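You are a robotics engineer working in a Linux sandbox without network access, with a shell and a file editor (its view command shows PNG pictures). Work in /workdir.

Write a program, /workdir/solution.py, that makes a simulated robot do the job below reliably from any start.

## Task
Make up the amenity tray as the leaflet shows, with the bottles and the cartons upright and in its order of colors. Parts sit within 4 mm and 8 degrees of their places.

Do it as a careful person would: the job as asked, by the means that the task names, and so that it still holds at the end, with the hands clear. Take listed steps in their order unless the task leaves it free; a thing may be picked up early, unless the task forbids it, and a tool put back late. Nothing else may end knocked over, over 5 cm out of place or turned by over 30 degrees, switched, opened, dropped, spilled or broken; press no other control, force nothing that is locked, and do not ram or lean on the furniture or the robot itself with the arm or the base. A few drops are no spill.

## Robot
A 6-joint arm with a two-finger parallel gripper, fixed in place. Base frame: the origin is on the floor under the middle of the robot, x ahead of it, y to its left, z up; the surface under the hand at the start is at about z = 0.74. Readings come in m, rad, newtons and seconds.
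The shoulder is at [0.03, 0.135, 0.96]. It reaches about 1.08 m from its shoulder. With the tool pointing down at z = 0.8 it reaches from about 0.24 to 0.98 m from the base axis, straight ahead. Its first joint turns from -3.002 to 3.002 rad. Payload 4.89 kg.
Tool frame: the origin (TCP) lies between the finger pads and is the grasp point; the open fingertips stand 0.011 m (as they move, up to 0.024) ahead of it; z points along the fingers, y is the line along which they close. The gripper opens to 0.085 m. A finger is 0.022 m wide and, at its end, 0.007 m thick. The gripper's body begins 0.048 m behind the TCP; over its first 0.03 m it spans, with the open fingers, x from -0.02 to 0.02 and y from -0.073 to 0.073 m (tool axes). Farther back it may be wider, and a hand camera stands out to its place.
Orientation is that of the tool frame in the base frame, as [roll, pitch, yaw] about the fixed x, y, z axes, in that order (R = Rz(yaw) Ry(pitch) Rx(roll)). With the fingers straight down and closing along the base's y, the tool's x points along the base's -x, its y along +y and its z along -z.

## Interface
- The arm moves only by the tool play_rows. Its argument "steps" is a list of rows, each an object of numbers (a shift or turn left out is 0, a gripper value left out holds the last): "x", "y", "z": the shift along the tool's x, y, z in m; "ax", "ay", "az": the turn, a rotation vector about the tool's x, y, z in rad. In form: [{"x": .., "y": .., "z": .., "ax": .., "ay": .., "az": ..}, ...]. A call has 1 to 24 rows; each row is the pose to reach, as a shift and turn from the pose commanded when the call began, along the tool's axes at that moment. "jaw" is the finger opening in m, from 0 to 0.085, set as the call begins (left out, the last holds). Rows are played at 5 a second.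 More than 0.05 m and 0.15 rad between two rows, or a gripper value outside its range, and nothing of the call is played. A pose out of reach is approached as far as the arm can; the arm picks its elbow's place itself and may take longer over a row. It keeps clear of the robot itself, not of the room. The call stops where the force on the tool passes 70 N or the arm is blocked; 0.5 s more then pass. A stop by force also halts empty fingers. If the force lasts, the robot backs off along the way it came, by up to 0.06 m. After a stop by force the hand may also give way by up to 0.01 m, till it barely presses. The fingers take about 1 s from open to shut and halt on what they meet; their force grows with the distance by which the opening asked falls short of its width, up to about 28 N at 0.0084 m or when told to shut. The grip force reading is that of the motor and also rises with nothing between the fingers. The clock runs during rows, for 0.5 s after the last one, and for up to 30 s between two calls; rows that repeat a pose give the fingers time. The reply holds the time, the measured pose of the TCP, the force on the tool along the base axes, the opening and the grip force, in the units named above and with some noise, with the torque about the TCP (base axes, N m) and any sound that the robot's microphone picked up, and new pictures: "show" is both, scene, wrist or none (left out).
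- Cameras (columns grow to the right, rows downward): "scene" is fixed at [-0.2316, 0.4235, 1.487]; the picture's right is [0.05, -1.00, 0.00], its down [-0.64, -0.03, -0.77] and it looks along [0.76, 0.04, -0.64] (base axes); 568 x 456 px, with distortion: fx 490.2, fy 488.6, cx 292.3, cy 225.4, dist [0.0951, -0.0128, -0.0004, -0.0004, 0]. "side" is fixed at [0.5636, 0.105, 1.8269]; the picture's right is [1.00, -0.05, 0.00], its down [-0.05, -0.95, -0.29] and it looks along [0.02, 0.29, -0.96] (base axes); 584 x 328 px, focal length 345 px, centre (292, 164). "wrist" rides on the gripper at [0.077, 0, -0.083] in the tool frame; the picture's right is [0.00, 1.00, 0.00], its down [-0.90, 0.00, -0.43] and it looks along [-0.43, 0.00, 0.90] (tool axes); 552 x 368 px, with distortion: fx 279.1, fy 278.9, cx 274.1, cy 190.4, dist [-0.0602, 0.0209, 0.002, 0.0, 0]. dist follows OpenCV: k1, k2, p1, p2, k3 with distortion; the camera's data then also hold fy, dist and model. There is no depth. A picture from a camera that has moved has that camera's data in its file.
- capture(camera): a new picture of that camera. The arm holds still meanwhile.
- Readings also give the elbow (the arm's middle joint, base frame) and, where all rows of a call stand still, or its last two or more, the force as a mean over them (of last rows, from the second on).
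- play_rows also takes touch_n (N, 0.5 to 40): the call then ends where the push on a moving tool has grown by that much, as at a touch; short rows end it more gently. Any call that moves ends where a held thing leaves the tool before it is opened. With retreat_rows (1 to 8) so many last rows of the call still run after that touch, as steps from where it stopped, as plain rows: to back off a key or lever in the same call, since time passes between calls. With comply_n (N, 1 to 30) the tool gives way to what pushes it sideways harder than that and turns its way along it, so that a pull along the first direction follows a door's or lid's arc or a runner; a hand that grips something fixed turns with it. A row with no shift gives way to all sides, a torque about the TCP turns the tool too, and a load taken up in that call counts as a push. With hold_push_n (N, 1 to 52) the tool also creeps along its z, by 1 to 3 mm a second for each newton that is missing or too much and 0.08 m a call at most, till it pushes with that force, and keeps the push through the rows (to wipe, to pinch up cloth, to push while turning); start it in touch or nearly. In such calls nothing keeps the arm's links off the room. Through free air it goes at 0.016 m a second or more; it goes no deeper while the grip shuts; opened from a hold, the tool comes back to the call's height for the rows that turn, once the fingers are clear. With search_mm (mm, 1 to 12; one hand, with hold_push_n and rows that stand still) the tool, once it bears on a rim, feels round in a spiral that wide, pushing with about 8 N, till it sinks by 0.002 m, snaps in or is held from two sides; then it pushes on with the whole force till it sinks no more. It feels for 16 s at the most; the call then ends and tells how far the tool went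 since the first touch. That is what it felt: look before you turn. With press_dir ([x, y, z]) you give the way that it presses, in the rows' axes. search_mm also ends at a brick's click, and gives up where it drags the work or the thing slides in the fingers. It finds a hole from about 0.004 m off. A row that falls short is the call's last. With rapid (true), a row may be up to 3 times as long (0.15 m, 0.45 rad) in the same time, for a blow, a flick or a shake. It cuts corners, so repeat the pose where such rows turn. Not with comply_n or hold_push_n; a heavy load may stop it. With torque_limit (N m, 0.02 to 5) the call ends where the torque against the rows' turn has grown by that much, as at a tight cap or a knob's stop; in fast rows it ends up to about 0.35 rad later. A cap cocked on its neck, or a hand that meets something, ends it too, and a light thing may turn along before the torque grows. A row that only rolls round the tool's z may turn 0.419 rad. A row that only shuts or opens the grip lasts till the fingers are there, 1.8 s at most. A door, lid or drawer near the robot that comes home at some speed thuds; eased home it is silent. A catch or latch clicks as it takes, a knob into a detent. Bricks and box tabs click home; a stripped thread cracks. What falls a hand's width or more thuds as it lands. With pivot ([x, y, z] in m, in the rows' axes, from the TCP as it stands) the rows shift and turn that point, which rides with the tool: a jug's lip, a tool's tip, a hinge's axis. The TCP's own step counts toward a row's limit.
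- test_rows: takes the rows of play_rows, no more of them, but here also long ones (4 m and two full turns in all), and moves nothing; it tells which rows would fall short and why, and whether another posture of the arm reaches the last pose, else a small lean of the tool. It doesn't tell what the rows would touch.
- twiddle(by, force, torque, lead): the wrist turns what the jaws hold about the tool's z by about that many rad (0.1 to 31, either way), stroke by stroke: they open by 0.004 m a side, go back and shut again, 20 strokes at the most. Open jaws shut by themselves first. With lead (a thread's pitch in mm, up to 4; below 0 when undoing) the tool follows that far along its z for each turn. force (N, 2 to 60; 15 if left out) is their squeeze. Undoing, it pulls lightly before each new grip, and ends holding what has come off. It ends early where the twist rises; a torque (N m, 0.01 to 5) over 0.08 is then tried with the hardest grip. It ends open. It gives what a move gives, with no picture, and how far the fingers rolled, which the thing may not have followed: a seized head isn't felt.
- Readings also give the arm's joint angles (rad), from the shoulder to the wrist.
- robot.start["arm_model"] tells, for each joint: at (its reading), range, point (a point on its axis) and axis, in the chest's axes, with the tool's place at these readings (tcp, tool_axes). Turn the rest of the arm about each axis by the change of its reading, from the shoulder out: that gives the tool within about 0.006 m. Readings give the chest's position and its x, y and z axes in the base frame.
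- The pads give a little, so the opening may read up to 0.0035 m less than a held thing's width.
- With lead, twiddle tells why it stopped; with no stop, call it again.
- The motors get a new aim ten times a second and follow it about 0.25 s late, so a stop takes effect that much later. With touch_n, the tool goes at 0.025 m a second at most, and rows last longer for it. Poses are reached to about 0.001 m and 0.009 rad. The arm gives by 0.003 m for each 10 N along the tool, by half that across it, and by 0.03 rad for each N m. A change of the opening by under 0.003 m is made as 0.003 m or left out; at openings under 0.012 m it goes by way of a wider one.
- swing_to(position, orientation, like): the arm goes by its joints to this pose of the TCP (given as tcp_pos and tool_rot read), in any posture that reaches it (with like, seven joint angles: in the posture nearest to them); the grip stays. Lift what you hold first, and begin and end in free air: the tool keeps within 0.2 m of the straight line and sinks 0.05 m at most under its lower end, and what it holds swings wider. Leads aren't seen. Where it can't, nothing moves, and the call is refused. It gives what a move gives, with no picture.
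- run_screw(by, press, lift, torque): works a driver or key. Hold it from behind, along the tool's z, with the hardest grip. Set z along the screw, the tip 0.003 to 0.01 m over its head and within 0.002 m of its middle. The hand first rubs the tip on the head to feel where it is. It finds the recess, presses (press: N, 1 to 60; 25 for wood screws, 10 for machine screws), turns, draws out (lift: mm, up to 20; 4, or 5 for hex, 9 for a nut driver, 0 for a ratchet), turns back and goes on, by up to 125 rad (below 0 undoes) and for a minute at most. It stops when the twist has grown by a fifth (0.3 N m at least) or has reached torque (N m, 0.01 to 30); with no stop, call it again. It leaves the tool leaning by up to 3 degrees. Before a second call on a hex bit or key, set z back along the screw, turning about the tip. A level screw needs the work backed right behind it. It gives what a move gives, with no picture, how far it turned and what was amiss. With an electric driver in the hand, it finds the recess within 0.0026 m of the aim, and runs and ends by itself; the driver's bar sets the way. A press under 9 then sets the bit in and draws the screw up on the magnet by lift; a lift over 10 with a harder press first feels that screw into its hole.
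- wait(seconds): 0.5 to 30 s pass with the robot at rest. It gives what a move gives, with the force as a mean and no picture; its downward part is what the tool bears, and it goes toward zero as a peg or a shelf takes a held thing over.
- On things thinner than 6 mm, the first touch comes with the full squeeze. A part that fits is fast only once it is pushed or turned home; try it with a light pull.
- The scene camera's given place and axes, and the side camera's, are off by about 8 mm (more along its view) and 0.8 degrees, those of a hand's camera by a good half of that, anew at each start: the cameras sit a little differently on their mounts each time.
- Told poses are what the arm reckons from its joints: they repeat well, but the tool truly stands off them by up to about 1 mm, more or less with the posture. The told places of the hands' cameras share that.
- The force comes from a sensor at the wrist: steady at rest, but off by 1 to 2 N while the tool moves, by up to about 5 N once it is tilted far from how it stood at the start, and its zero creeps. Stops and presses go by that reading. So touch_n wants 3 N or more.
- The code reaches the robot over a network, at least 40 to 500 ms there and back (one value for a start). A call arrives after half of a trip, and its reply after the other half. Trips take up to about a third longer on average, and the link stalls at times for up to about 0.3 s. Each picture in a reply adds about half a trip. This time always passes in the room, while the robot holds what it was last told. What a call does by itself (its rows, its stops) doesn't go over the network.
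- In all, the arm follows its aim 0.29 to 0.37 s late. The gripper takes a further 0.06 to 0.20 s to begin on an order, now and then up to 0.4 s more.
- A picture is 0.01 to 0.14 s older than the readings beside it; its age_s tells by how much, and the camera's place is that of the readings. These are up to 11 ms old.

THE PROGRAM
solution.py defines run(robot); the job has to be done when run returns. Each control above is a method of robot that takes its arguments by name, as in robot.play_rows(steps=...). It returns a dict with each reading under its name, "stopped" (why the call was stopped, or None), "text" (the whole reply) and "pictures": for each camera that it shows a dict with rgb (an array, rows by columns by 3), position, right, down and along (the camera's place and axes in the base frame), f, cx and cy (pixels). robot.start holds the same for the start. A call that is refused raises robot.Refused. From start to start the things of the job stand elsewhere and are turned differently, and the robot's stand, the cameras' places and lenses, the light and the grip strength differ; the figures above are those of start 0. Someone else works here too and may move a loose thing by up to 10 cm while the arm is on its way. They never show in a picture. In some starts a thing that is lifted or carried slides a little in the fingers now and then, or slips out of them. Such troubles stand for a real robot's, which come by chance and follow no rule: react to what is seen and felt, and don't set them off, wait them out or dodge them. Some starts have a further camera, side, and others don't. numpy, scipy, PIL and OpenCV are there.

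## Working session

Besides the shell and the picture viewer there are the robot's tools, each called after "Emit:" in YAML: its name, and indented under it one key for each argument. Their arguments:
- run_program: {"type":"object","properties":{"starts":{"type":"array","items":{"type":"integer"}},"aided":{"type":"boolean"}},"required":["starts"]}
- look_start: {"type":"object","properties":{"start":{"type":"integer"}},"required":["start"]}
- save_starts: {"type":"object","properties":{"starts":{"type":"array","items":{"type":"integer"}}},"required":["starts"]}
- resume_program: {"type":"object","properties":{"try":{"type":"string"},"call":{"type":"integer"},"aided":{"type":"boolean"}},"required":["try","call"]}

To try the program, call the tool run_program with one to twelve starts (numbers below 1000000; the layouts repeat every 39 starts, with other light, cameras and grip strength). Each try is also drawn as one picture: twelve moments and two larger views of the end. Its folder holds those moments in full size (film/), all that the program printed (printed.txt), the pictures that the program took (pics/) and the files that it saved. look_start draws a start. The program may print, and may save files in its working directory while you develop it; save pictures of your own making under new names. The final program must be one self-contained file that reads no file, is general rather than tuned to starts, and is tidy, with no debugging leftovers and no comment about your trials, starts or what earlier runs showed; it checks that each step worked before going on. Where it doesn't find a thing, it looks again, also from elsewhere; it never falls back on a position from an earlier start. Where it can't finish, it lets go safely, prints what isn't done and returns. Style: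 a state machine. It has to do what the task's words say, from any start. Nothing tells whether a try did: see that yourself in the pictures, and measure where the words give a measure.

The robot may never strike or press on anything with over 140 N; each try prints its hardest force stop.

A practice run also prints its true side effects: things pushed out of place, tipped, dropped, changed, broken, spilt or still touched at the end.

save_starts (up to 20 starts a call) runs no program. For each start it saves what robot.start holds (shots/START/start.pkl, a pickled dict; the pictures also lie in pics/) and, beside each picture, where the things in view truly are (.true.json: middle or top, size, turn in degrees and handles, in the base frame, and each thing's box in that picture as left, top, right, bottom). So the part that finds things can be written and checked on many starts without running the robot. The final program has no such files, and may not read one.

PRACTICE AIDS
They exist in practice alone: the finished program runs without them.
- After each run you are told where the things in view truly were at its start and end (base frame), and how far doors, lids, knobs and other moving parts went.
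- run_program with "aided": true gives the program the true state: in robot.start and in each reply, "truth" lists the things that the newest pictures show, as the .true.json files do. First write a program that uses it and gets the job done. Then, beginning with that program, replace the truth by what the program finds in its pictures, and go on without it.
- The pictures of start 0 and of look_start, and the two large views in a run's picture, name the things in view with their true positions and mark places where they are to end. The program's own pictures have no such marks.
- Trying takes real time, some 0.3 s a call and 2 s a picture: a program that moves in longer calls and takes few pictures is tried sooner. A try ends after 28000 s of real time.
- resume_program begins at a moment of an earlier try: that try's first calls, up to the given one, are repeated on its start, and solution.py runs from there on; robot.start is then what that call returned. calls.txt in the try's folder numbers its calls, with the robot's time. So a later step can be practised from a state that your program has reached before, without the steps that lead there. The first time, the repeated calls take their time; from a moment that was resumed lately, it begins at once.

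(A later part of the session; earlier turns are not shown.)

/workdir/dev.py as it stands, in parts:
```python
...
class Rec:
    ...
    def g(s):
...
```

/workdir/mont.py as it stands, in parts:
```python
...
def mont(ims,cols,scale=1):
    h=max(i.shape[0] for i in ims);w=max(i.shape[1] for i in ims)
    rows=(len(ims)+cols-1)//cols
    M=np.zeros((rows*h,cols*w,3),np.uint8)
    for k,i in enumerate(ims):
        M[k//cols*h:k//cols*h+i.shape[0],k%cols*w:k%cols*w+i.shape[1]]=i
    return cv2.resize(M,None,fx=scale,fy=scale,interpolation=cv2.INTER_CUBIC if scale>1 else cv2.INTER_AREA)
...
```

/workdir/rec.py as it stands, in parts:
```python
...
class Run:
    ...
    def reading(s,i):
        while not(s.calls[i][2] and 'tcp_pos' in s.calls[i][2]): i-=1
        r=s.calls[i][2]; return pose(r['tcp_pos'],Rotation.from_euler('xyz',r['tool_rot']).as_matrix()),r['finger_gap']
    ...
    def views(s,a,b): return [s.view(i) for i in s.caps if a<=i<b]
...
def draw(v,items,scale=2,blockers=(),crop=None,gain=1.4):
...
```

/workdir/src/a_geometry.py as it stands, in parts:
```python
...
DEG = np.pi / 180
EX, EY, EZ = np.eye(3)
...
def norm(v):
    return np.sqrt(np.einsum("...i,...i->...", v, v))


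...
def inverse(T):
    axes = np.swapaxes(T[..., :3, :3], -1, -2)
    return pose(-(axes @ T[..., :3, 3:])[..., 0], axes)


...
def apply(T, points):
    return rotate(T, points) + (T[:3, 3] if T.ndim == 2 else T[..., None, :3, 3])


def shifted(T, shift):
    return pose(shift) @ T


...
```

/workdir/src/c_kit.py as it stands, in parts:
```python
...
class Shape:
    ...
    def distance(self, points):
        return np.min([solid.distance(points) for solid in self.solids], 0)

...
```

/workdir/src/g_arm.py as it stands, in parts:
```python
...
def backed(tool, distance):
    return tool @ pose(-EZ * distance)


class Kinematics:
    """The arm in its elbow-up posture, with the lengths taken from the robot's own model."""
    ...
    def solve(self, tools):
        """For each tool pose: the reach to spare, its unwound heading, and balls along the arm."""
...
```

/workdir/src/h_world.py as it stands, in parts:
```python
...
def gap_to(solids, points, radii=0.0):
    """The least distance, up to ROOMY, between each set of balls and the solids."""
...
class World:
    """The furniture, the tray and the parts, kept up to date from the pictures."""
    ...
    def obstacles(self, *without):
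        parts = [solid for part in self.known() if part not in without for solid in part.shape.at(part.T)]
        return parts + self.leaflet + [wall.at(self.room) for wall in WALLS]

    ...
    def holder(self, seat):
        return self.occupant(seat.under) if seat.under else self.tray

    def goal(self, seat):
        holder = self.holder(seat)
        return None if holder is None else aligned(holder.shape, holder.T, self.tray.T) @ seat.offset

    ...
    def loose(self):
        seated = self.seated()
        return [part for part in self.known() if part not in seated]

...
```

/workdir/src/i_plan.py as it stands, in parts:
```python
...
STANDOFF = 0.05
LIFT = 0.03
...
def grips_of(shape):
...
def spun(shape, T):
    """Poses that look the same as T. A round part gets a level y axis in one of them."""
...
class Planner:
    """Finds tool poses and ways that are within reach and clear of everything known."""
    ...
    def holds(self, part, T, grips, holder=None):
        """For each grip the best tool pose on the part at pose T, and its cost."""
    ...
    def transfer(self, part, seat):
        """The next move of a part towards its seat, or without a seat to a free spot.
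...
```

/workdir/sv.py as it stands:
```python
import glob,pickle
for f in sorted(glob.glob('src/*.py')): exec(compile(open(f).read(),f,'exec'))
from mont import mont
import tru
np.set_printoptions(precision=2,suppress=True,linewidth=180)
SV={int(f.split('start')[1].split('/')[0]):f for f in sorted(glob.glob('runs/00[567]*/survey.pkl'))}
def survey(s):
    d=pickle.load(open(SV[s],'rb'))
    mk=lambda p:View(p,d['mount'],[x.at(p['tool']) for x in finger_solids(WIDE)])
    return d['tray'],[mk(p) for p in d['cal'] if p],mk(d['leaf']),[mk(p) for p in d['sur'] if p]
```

View /workdir/v/a.png

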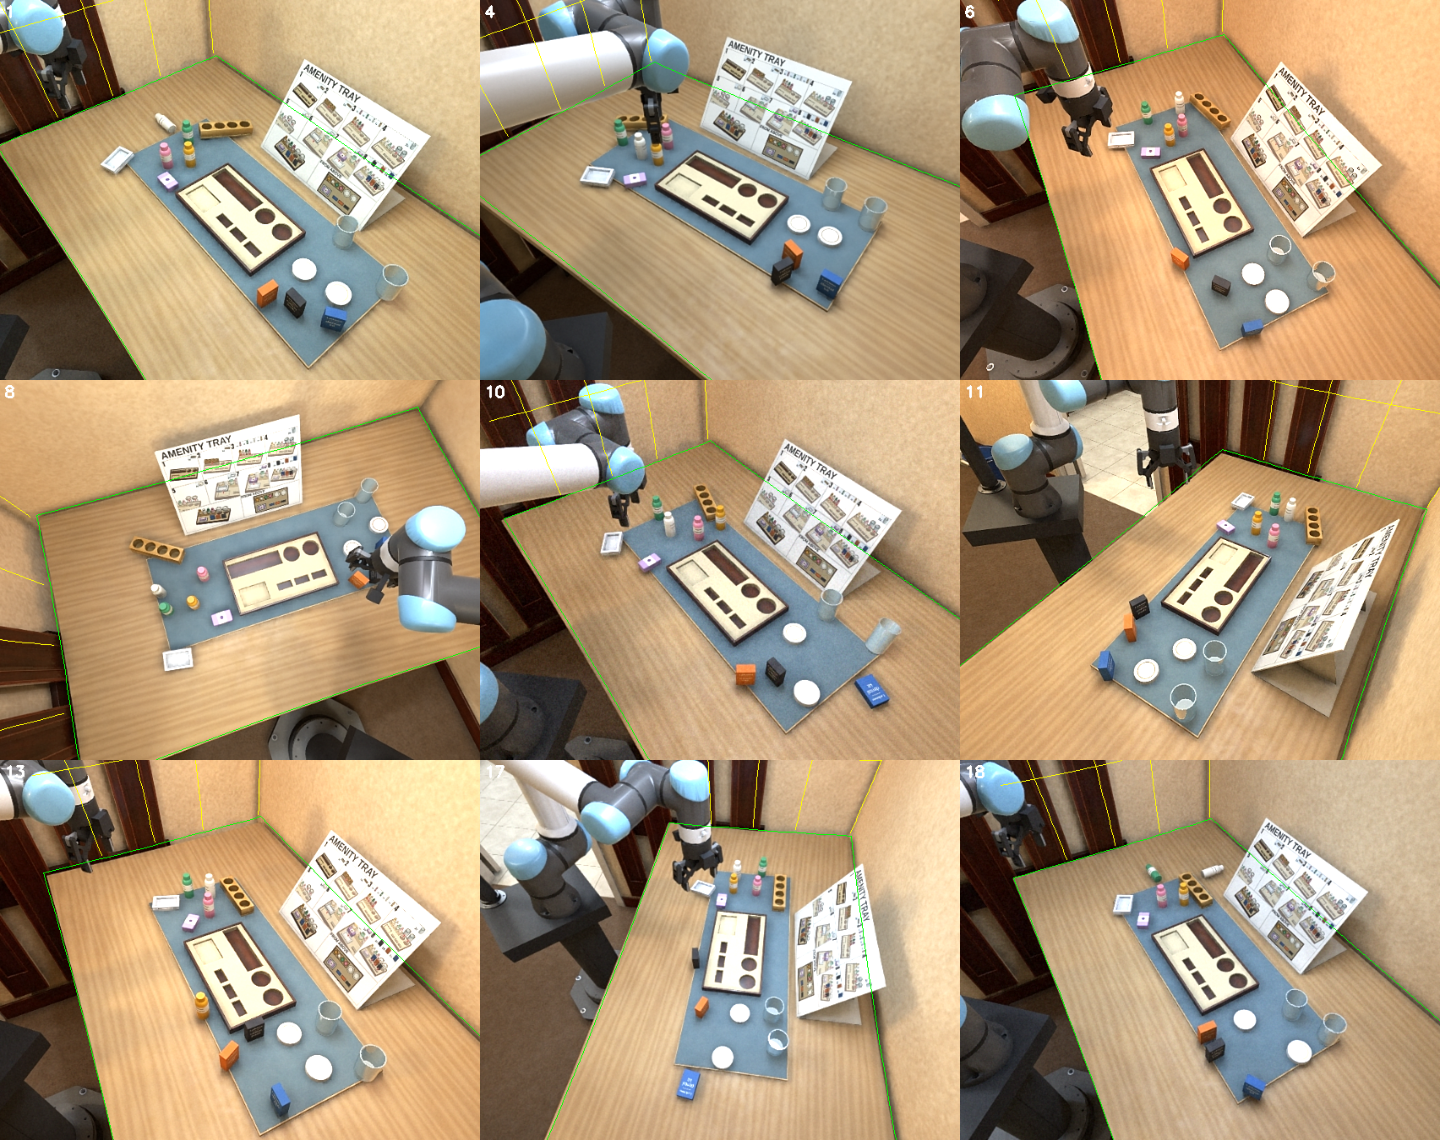

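```bash
cd /workdir && cat > t1.py <<'EOF'
from rec import *
for d,c,name,si in [('010*66',73,'bottle stand',0),('010*45',71,'bottle stand',0),('010*75',226,'glass',6)]:
    R=Run(d); W=R.before(c); P=Planner(W,Kinematics(R.start)); seat=W.seats[si]; p=[q for q in W.loose() if q.name==name][0]
    G=grips_of(p.shape); pick=P.holds(p,p.T,G)[1]; goal=W.goal(seat); put=P.holds(p,goal,G,W.holder(seat))[1]
    print(d,'pick',np.isfinite(pick).sum(),pick.min(),'put',np.isfinite(put).sum(),'direct',(pick+put).min(),'goalgap',gap_to(W.obstacles(p,W.holder(seat)),apply(goal,p.shape.hull)), P.transfer(p,seat))
    hull=apply(p.T,p.shape.hull)
    print([(q.name,round(q.shape.distance(apply(inverse(q.T),hull)).min()*1e3)) for q in W.loose() if q is not p and norm((q.T-p.T)[:3,3])<.2],'leaf',[round(s.distance(hull).min()*1e3) for s in W.leaflet])
    L=W.leaflet; W.leaflet=[]; print(' no leaflet',P.holds(p,p.T,G)[1].min()); W.leaflet=L
    for q in W.parts:
        if q is not p: q.T=None
    print(' no parts',P.holds(p,p.T,G)[1].min())
    tools = spun(p.shape, p.T)[:, None] @ np.array([g.T for g in G]); tilt=np.arccos(np.clip(-tools[...,2,2],-1,1)); ok=(tilt<63*DEG)&(abs(tools[...,2,1])<.6)
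    print(' spare',[P.kinematics.solve(t)[0][ok].max().round(3) for t in (tools,backed(tools,STANDOFF),shifted(tools,EZ*LIFT))])
R=Run('010*66');a=R.views(73,82);R=Run('010*45');a+=R.views(71,81)
R=Run('010*41');a+=R.views(350,375)[:3]
cv2.imwrite('v/a.png',mont([draw(v,[],1,gain=1.1) for v in a],3,.9))
EOF
python t1.py
```

```text
010*66 pick 0 inf put 93 direct inf goalgap 0.025 None
[('white bottle', 93)] leaf [100, 104]
 no leaflet inf
 no parts inf
 spare [np.float64(-0.054), np.float64(-0.057), np.float64(-0.055)]
010*45 pick 0 inf put 93 direct inf goalgap 0.025 None
[('amber bottle', 147), ('pink bottle', 90)] leaf [40, 45]
 no leaflet inf
 no parts inf
 spare [np.float64(-0.03), np.float64(-0.043), np.float64(-0.032)]
010*75 pick 0 inf put 45 direct inf goalgap 0.013111676554240304 None
[('blue carton', 115), ('glass cover', 92)] leaf [245, 256]
 no leaflet inf
 no parts inf
 spare [np.float64(0.023), np.float64(0.057), np.float64(0.025)]
```

View /workdir/v/a.png

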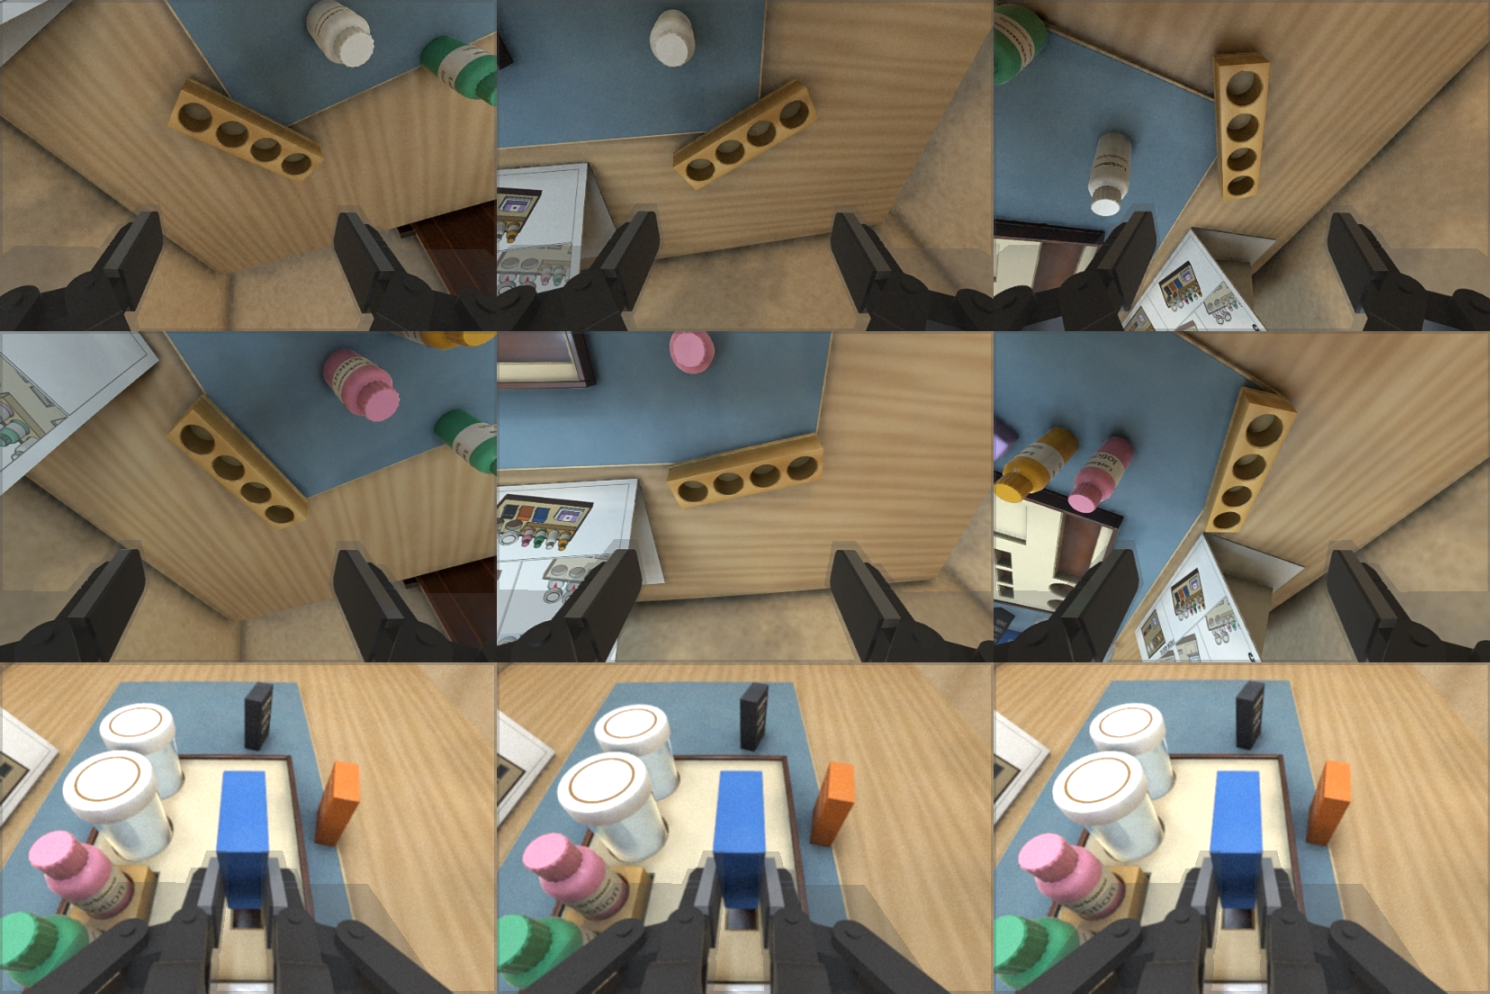

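```bash
cd /workdir && cat > t1.py <<'EOF'
from rec import *
R=Run('010*41'); W=R.before(357)
for i in range(356,361):
    n,k,r=R.calls[i]
    if n=='play_rows': print(i,len(k['steps']),k.get('touch_n'),r['t'],r['tcp_pos'],r['wrist_force'],r['moment'])
print(R.calls[358][2]['text'])
import collections
for d in sorted(glob.glob('runs/010*')):
    R=Run(d); o=[]
    for x in R.snap:
        if x['name']=='set_down':
            i=[i for i in range(x['c0'],x['c1']) if 'touch_n' in R.calls[i][1]][0]; r=R.calls[i][2]; T,_=R.reading(i); dz=(T-x['aim'])[2,3]*1e3
            if r['stopped'] and dz>1.6: o.append(f"\n   {i} {World().parts[x['part']].name} {'L' if x['lay_by'] is not None else ''} tilt{np.arccos(-T[2,2])/DEG:.0f} dz{dz:.1f} df{np.array(r['wrist_force'])-R.calls[i-1][2]['wrist_force']} dm{np.array(r['moment'])-R.calls[i-1][2]['moment']} "+' '.join(l for l in r['text'].split('\n') if 'touch' in l or ' N' in l))
    print(d,*o[:5])
EOF
python t1.py
```

```text
357 5 None 683.9 [0.4958, 0.4216, 0.8229] [-1.5, -1.1, -0.6] [0.1, -0.16, 0.24]
358 12 5.0 686.2 [0.4954, 0.4218, 0.8084] [-1.2, -1.4, -1.3] [0.05, -0.2, 0.23]
359 3 None 687.5 [0.4956, 0.4219, 0.8182] [-1.5, -1.8, -1.4] [0.07, -0.22, 0.27]
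360 5 None 689.2 [0.4966, 0.4221, 0.8514] [-1.4, -1.6, -1.7] [0.02, -0.25, 0.28]
t: 686.2
tcp_pos: [0.4954, 0.4218, 0.8084]
tool_rot: [-3.138, -1.049, -0.78]
wrist_force: [-1.2, -1.4, -1.3]
moment: [0.05, -0.2, 0.23]
finger_gap: 0.0196
grip_force: 11.4
joint angles: [0.894, 0.77, 0.0, 1.751, 2.353, 2.611, -1.374]
elbow: [0.2401, 0.2352, 1.265]
joints allow a turn about the tool's z of: [4.363, -1.571]
chest position: [0.0001, 0.0001, 0.9601]
chest axes: [[1.0, 0.0, 0.0], [0.0, 1.0, 0.0], [0.0, 0.0, 1.0]]
stopped in row 9: the force on the tool changed by as much as was asked; the commanded pose now lies on the row's line, as far along as the tool got
runs/010_start39 
   522 glass L tilt42 dz6.4 df[ 0.5 -0.5  1. ] dm[-0.01  0.02  0.01]  
   598 glass L tilt45 dz2.1 df[ 0.  -0.3 -0.1] dm[ 0.06 -0.01 -0.03] 
runs/010_start41 
   358 blue carton  tilt60 dz11.4 df[ 0.3 -0.3 -0.7] dm[-0.05 -0.04 -0.01]  
   364 blue carton  tilt60 dz11.4 df[ 0.6  0.8 -0.3] dm[-0.06  0.01 -0.13]  
   667 glass L tilt44 dz5.2 df[ 0.  -0.7 -0.9] dm[ 0.15  0.03 -0.02]  
   689 glass  tilt46 dz12.6 df[-0.9 -1.2  1.6] dm[ 0.13 -0.05 -0.1 ]  
   695 glass  tilt47 dz12.9 df[ 1.2 -0.1 -0.1] dm[0.   0.01 0.01] 
runs/010_start42 
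   1308 bottle stand  tilt0 dz14.3 df[ 0.2 -0.2  1.8] dm[ 0.05  0.   -0.02]  
   1314 bottle stand  tilt0 dz14.3 df[0.1 0.1 1.3] dm[-0.03  0.01 -0.02]  
   1320 bottle stand  tilt0 dz14.6 df[ 0.8 -0.1  1.6] dm[ 0.02  0.11 -0.01]  
   1326 bottle stand  tilt1 dz14.6 df[ 0.3 -0.1  1.7] dm[ 0.01 -0.03  0.  ]  
   1334 bottle stand  tilt1 dz14.8 df[-0.3 -0.1  0.4] dm[ 0.06 -0.04  0.01] 
runs/010_start45 
   734 glass L tilt44 dz1.9 df[-0.2 -0.4  0.3] dm[ 0.05 -0.04  0.01]  
   811 soap  tilt2 dz6.4 df[ 0.  -0.8  0.5] dm[ 0.03 -0.01 -0.02]  
   817 soap  tilt1 dz3.9 df[ 0.  -0.2 -0.4] dm[ 0.02  0.   -0.02]  
   859 black carton  tilt3 dz16.8 df[-0.1  0.1 -0.9] dm[-0.01  0.   -0.02] 
runs/010_start49 
   156 green bottle  tilt1 dz3.5 df[ 0.1 -0.3  1.1] dm[0.02 0.03 0.01]  
   179 pink bottle  tilt0 dz3.3 df[0.8 0.  1.9] dm[ 0.04  0.08 -0.01]  
   367 blue carton  tilt60 dz7.4 df[-0.4  1.2 -0.1] dm[-0.08 -0.02 -0.14]  
   588 glass L tilt45 dz9.9 df[ 0.1  0.5 -0.2] dm[-0.08 -0.01 -0.03]  
   611 glass  tilt46 dz12.1 df[ 1.3 -0.6  0.8] dm[-0.04 -0.04  0.01] 
runs/010_start66
runs/010_start75
runs/010_start77 
   627 glass  tilt29 dz10.3 df[-0.2  0.8 -1. ] dm[-0.01 -0.05  0.01]  
   780 soap  tilt2 dz2.2 df[-0.2 -0.2  0.5] dm[ 0.04 -0.04  0.  ]  
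   1357 soap  tilt3 dz2.9 df[ 0.5 -0.3  1.5] dm[-0.01  0.06 -0.03]  
   1716 glass L tilt20 dz2.4 df[0.  0.4 2.4] dm[-0.11  0.   -0.02] 
```

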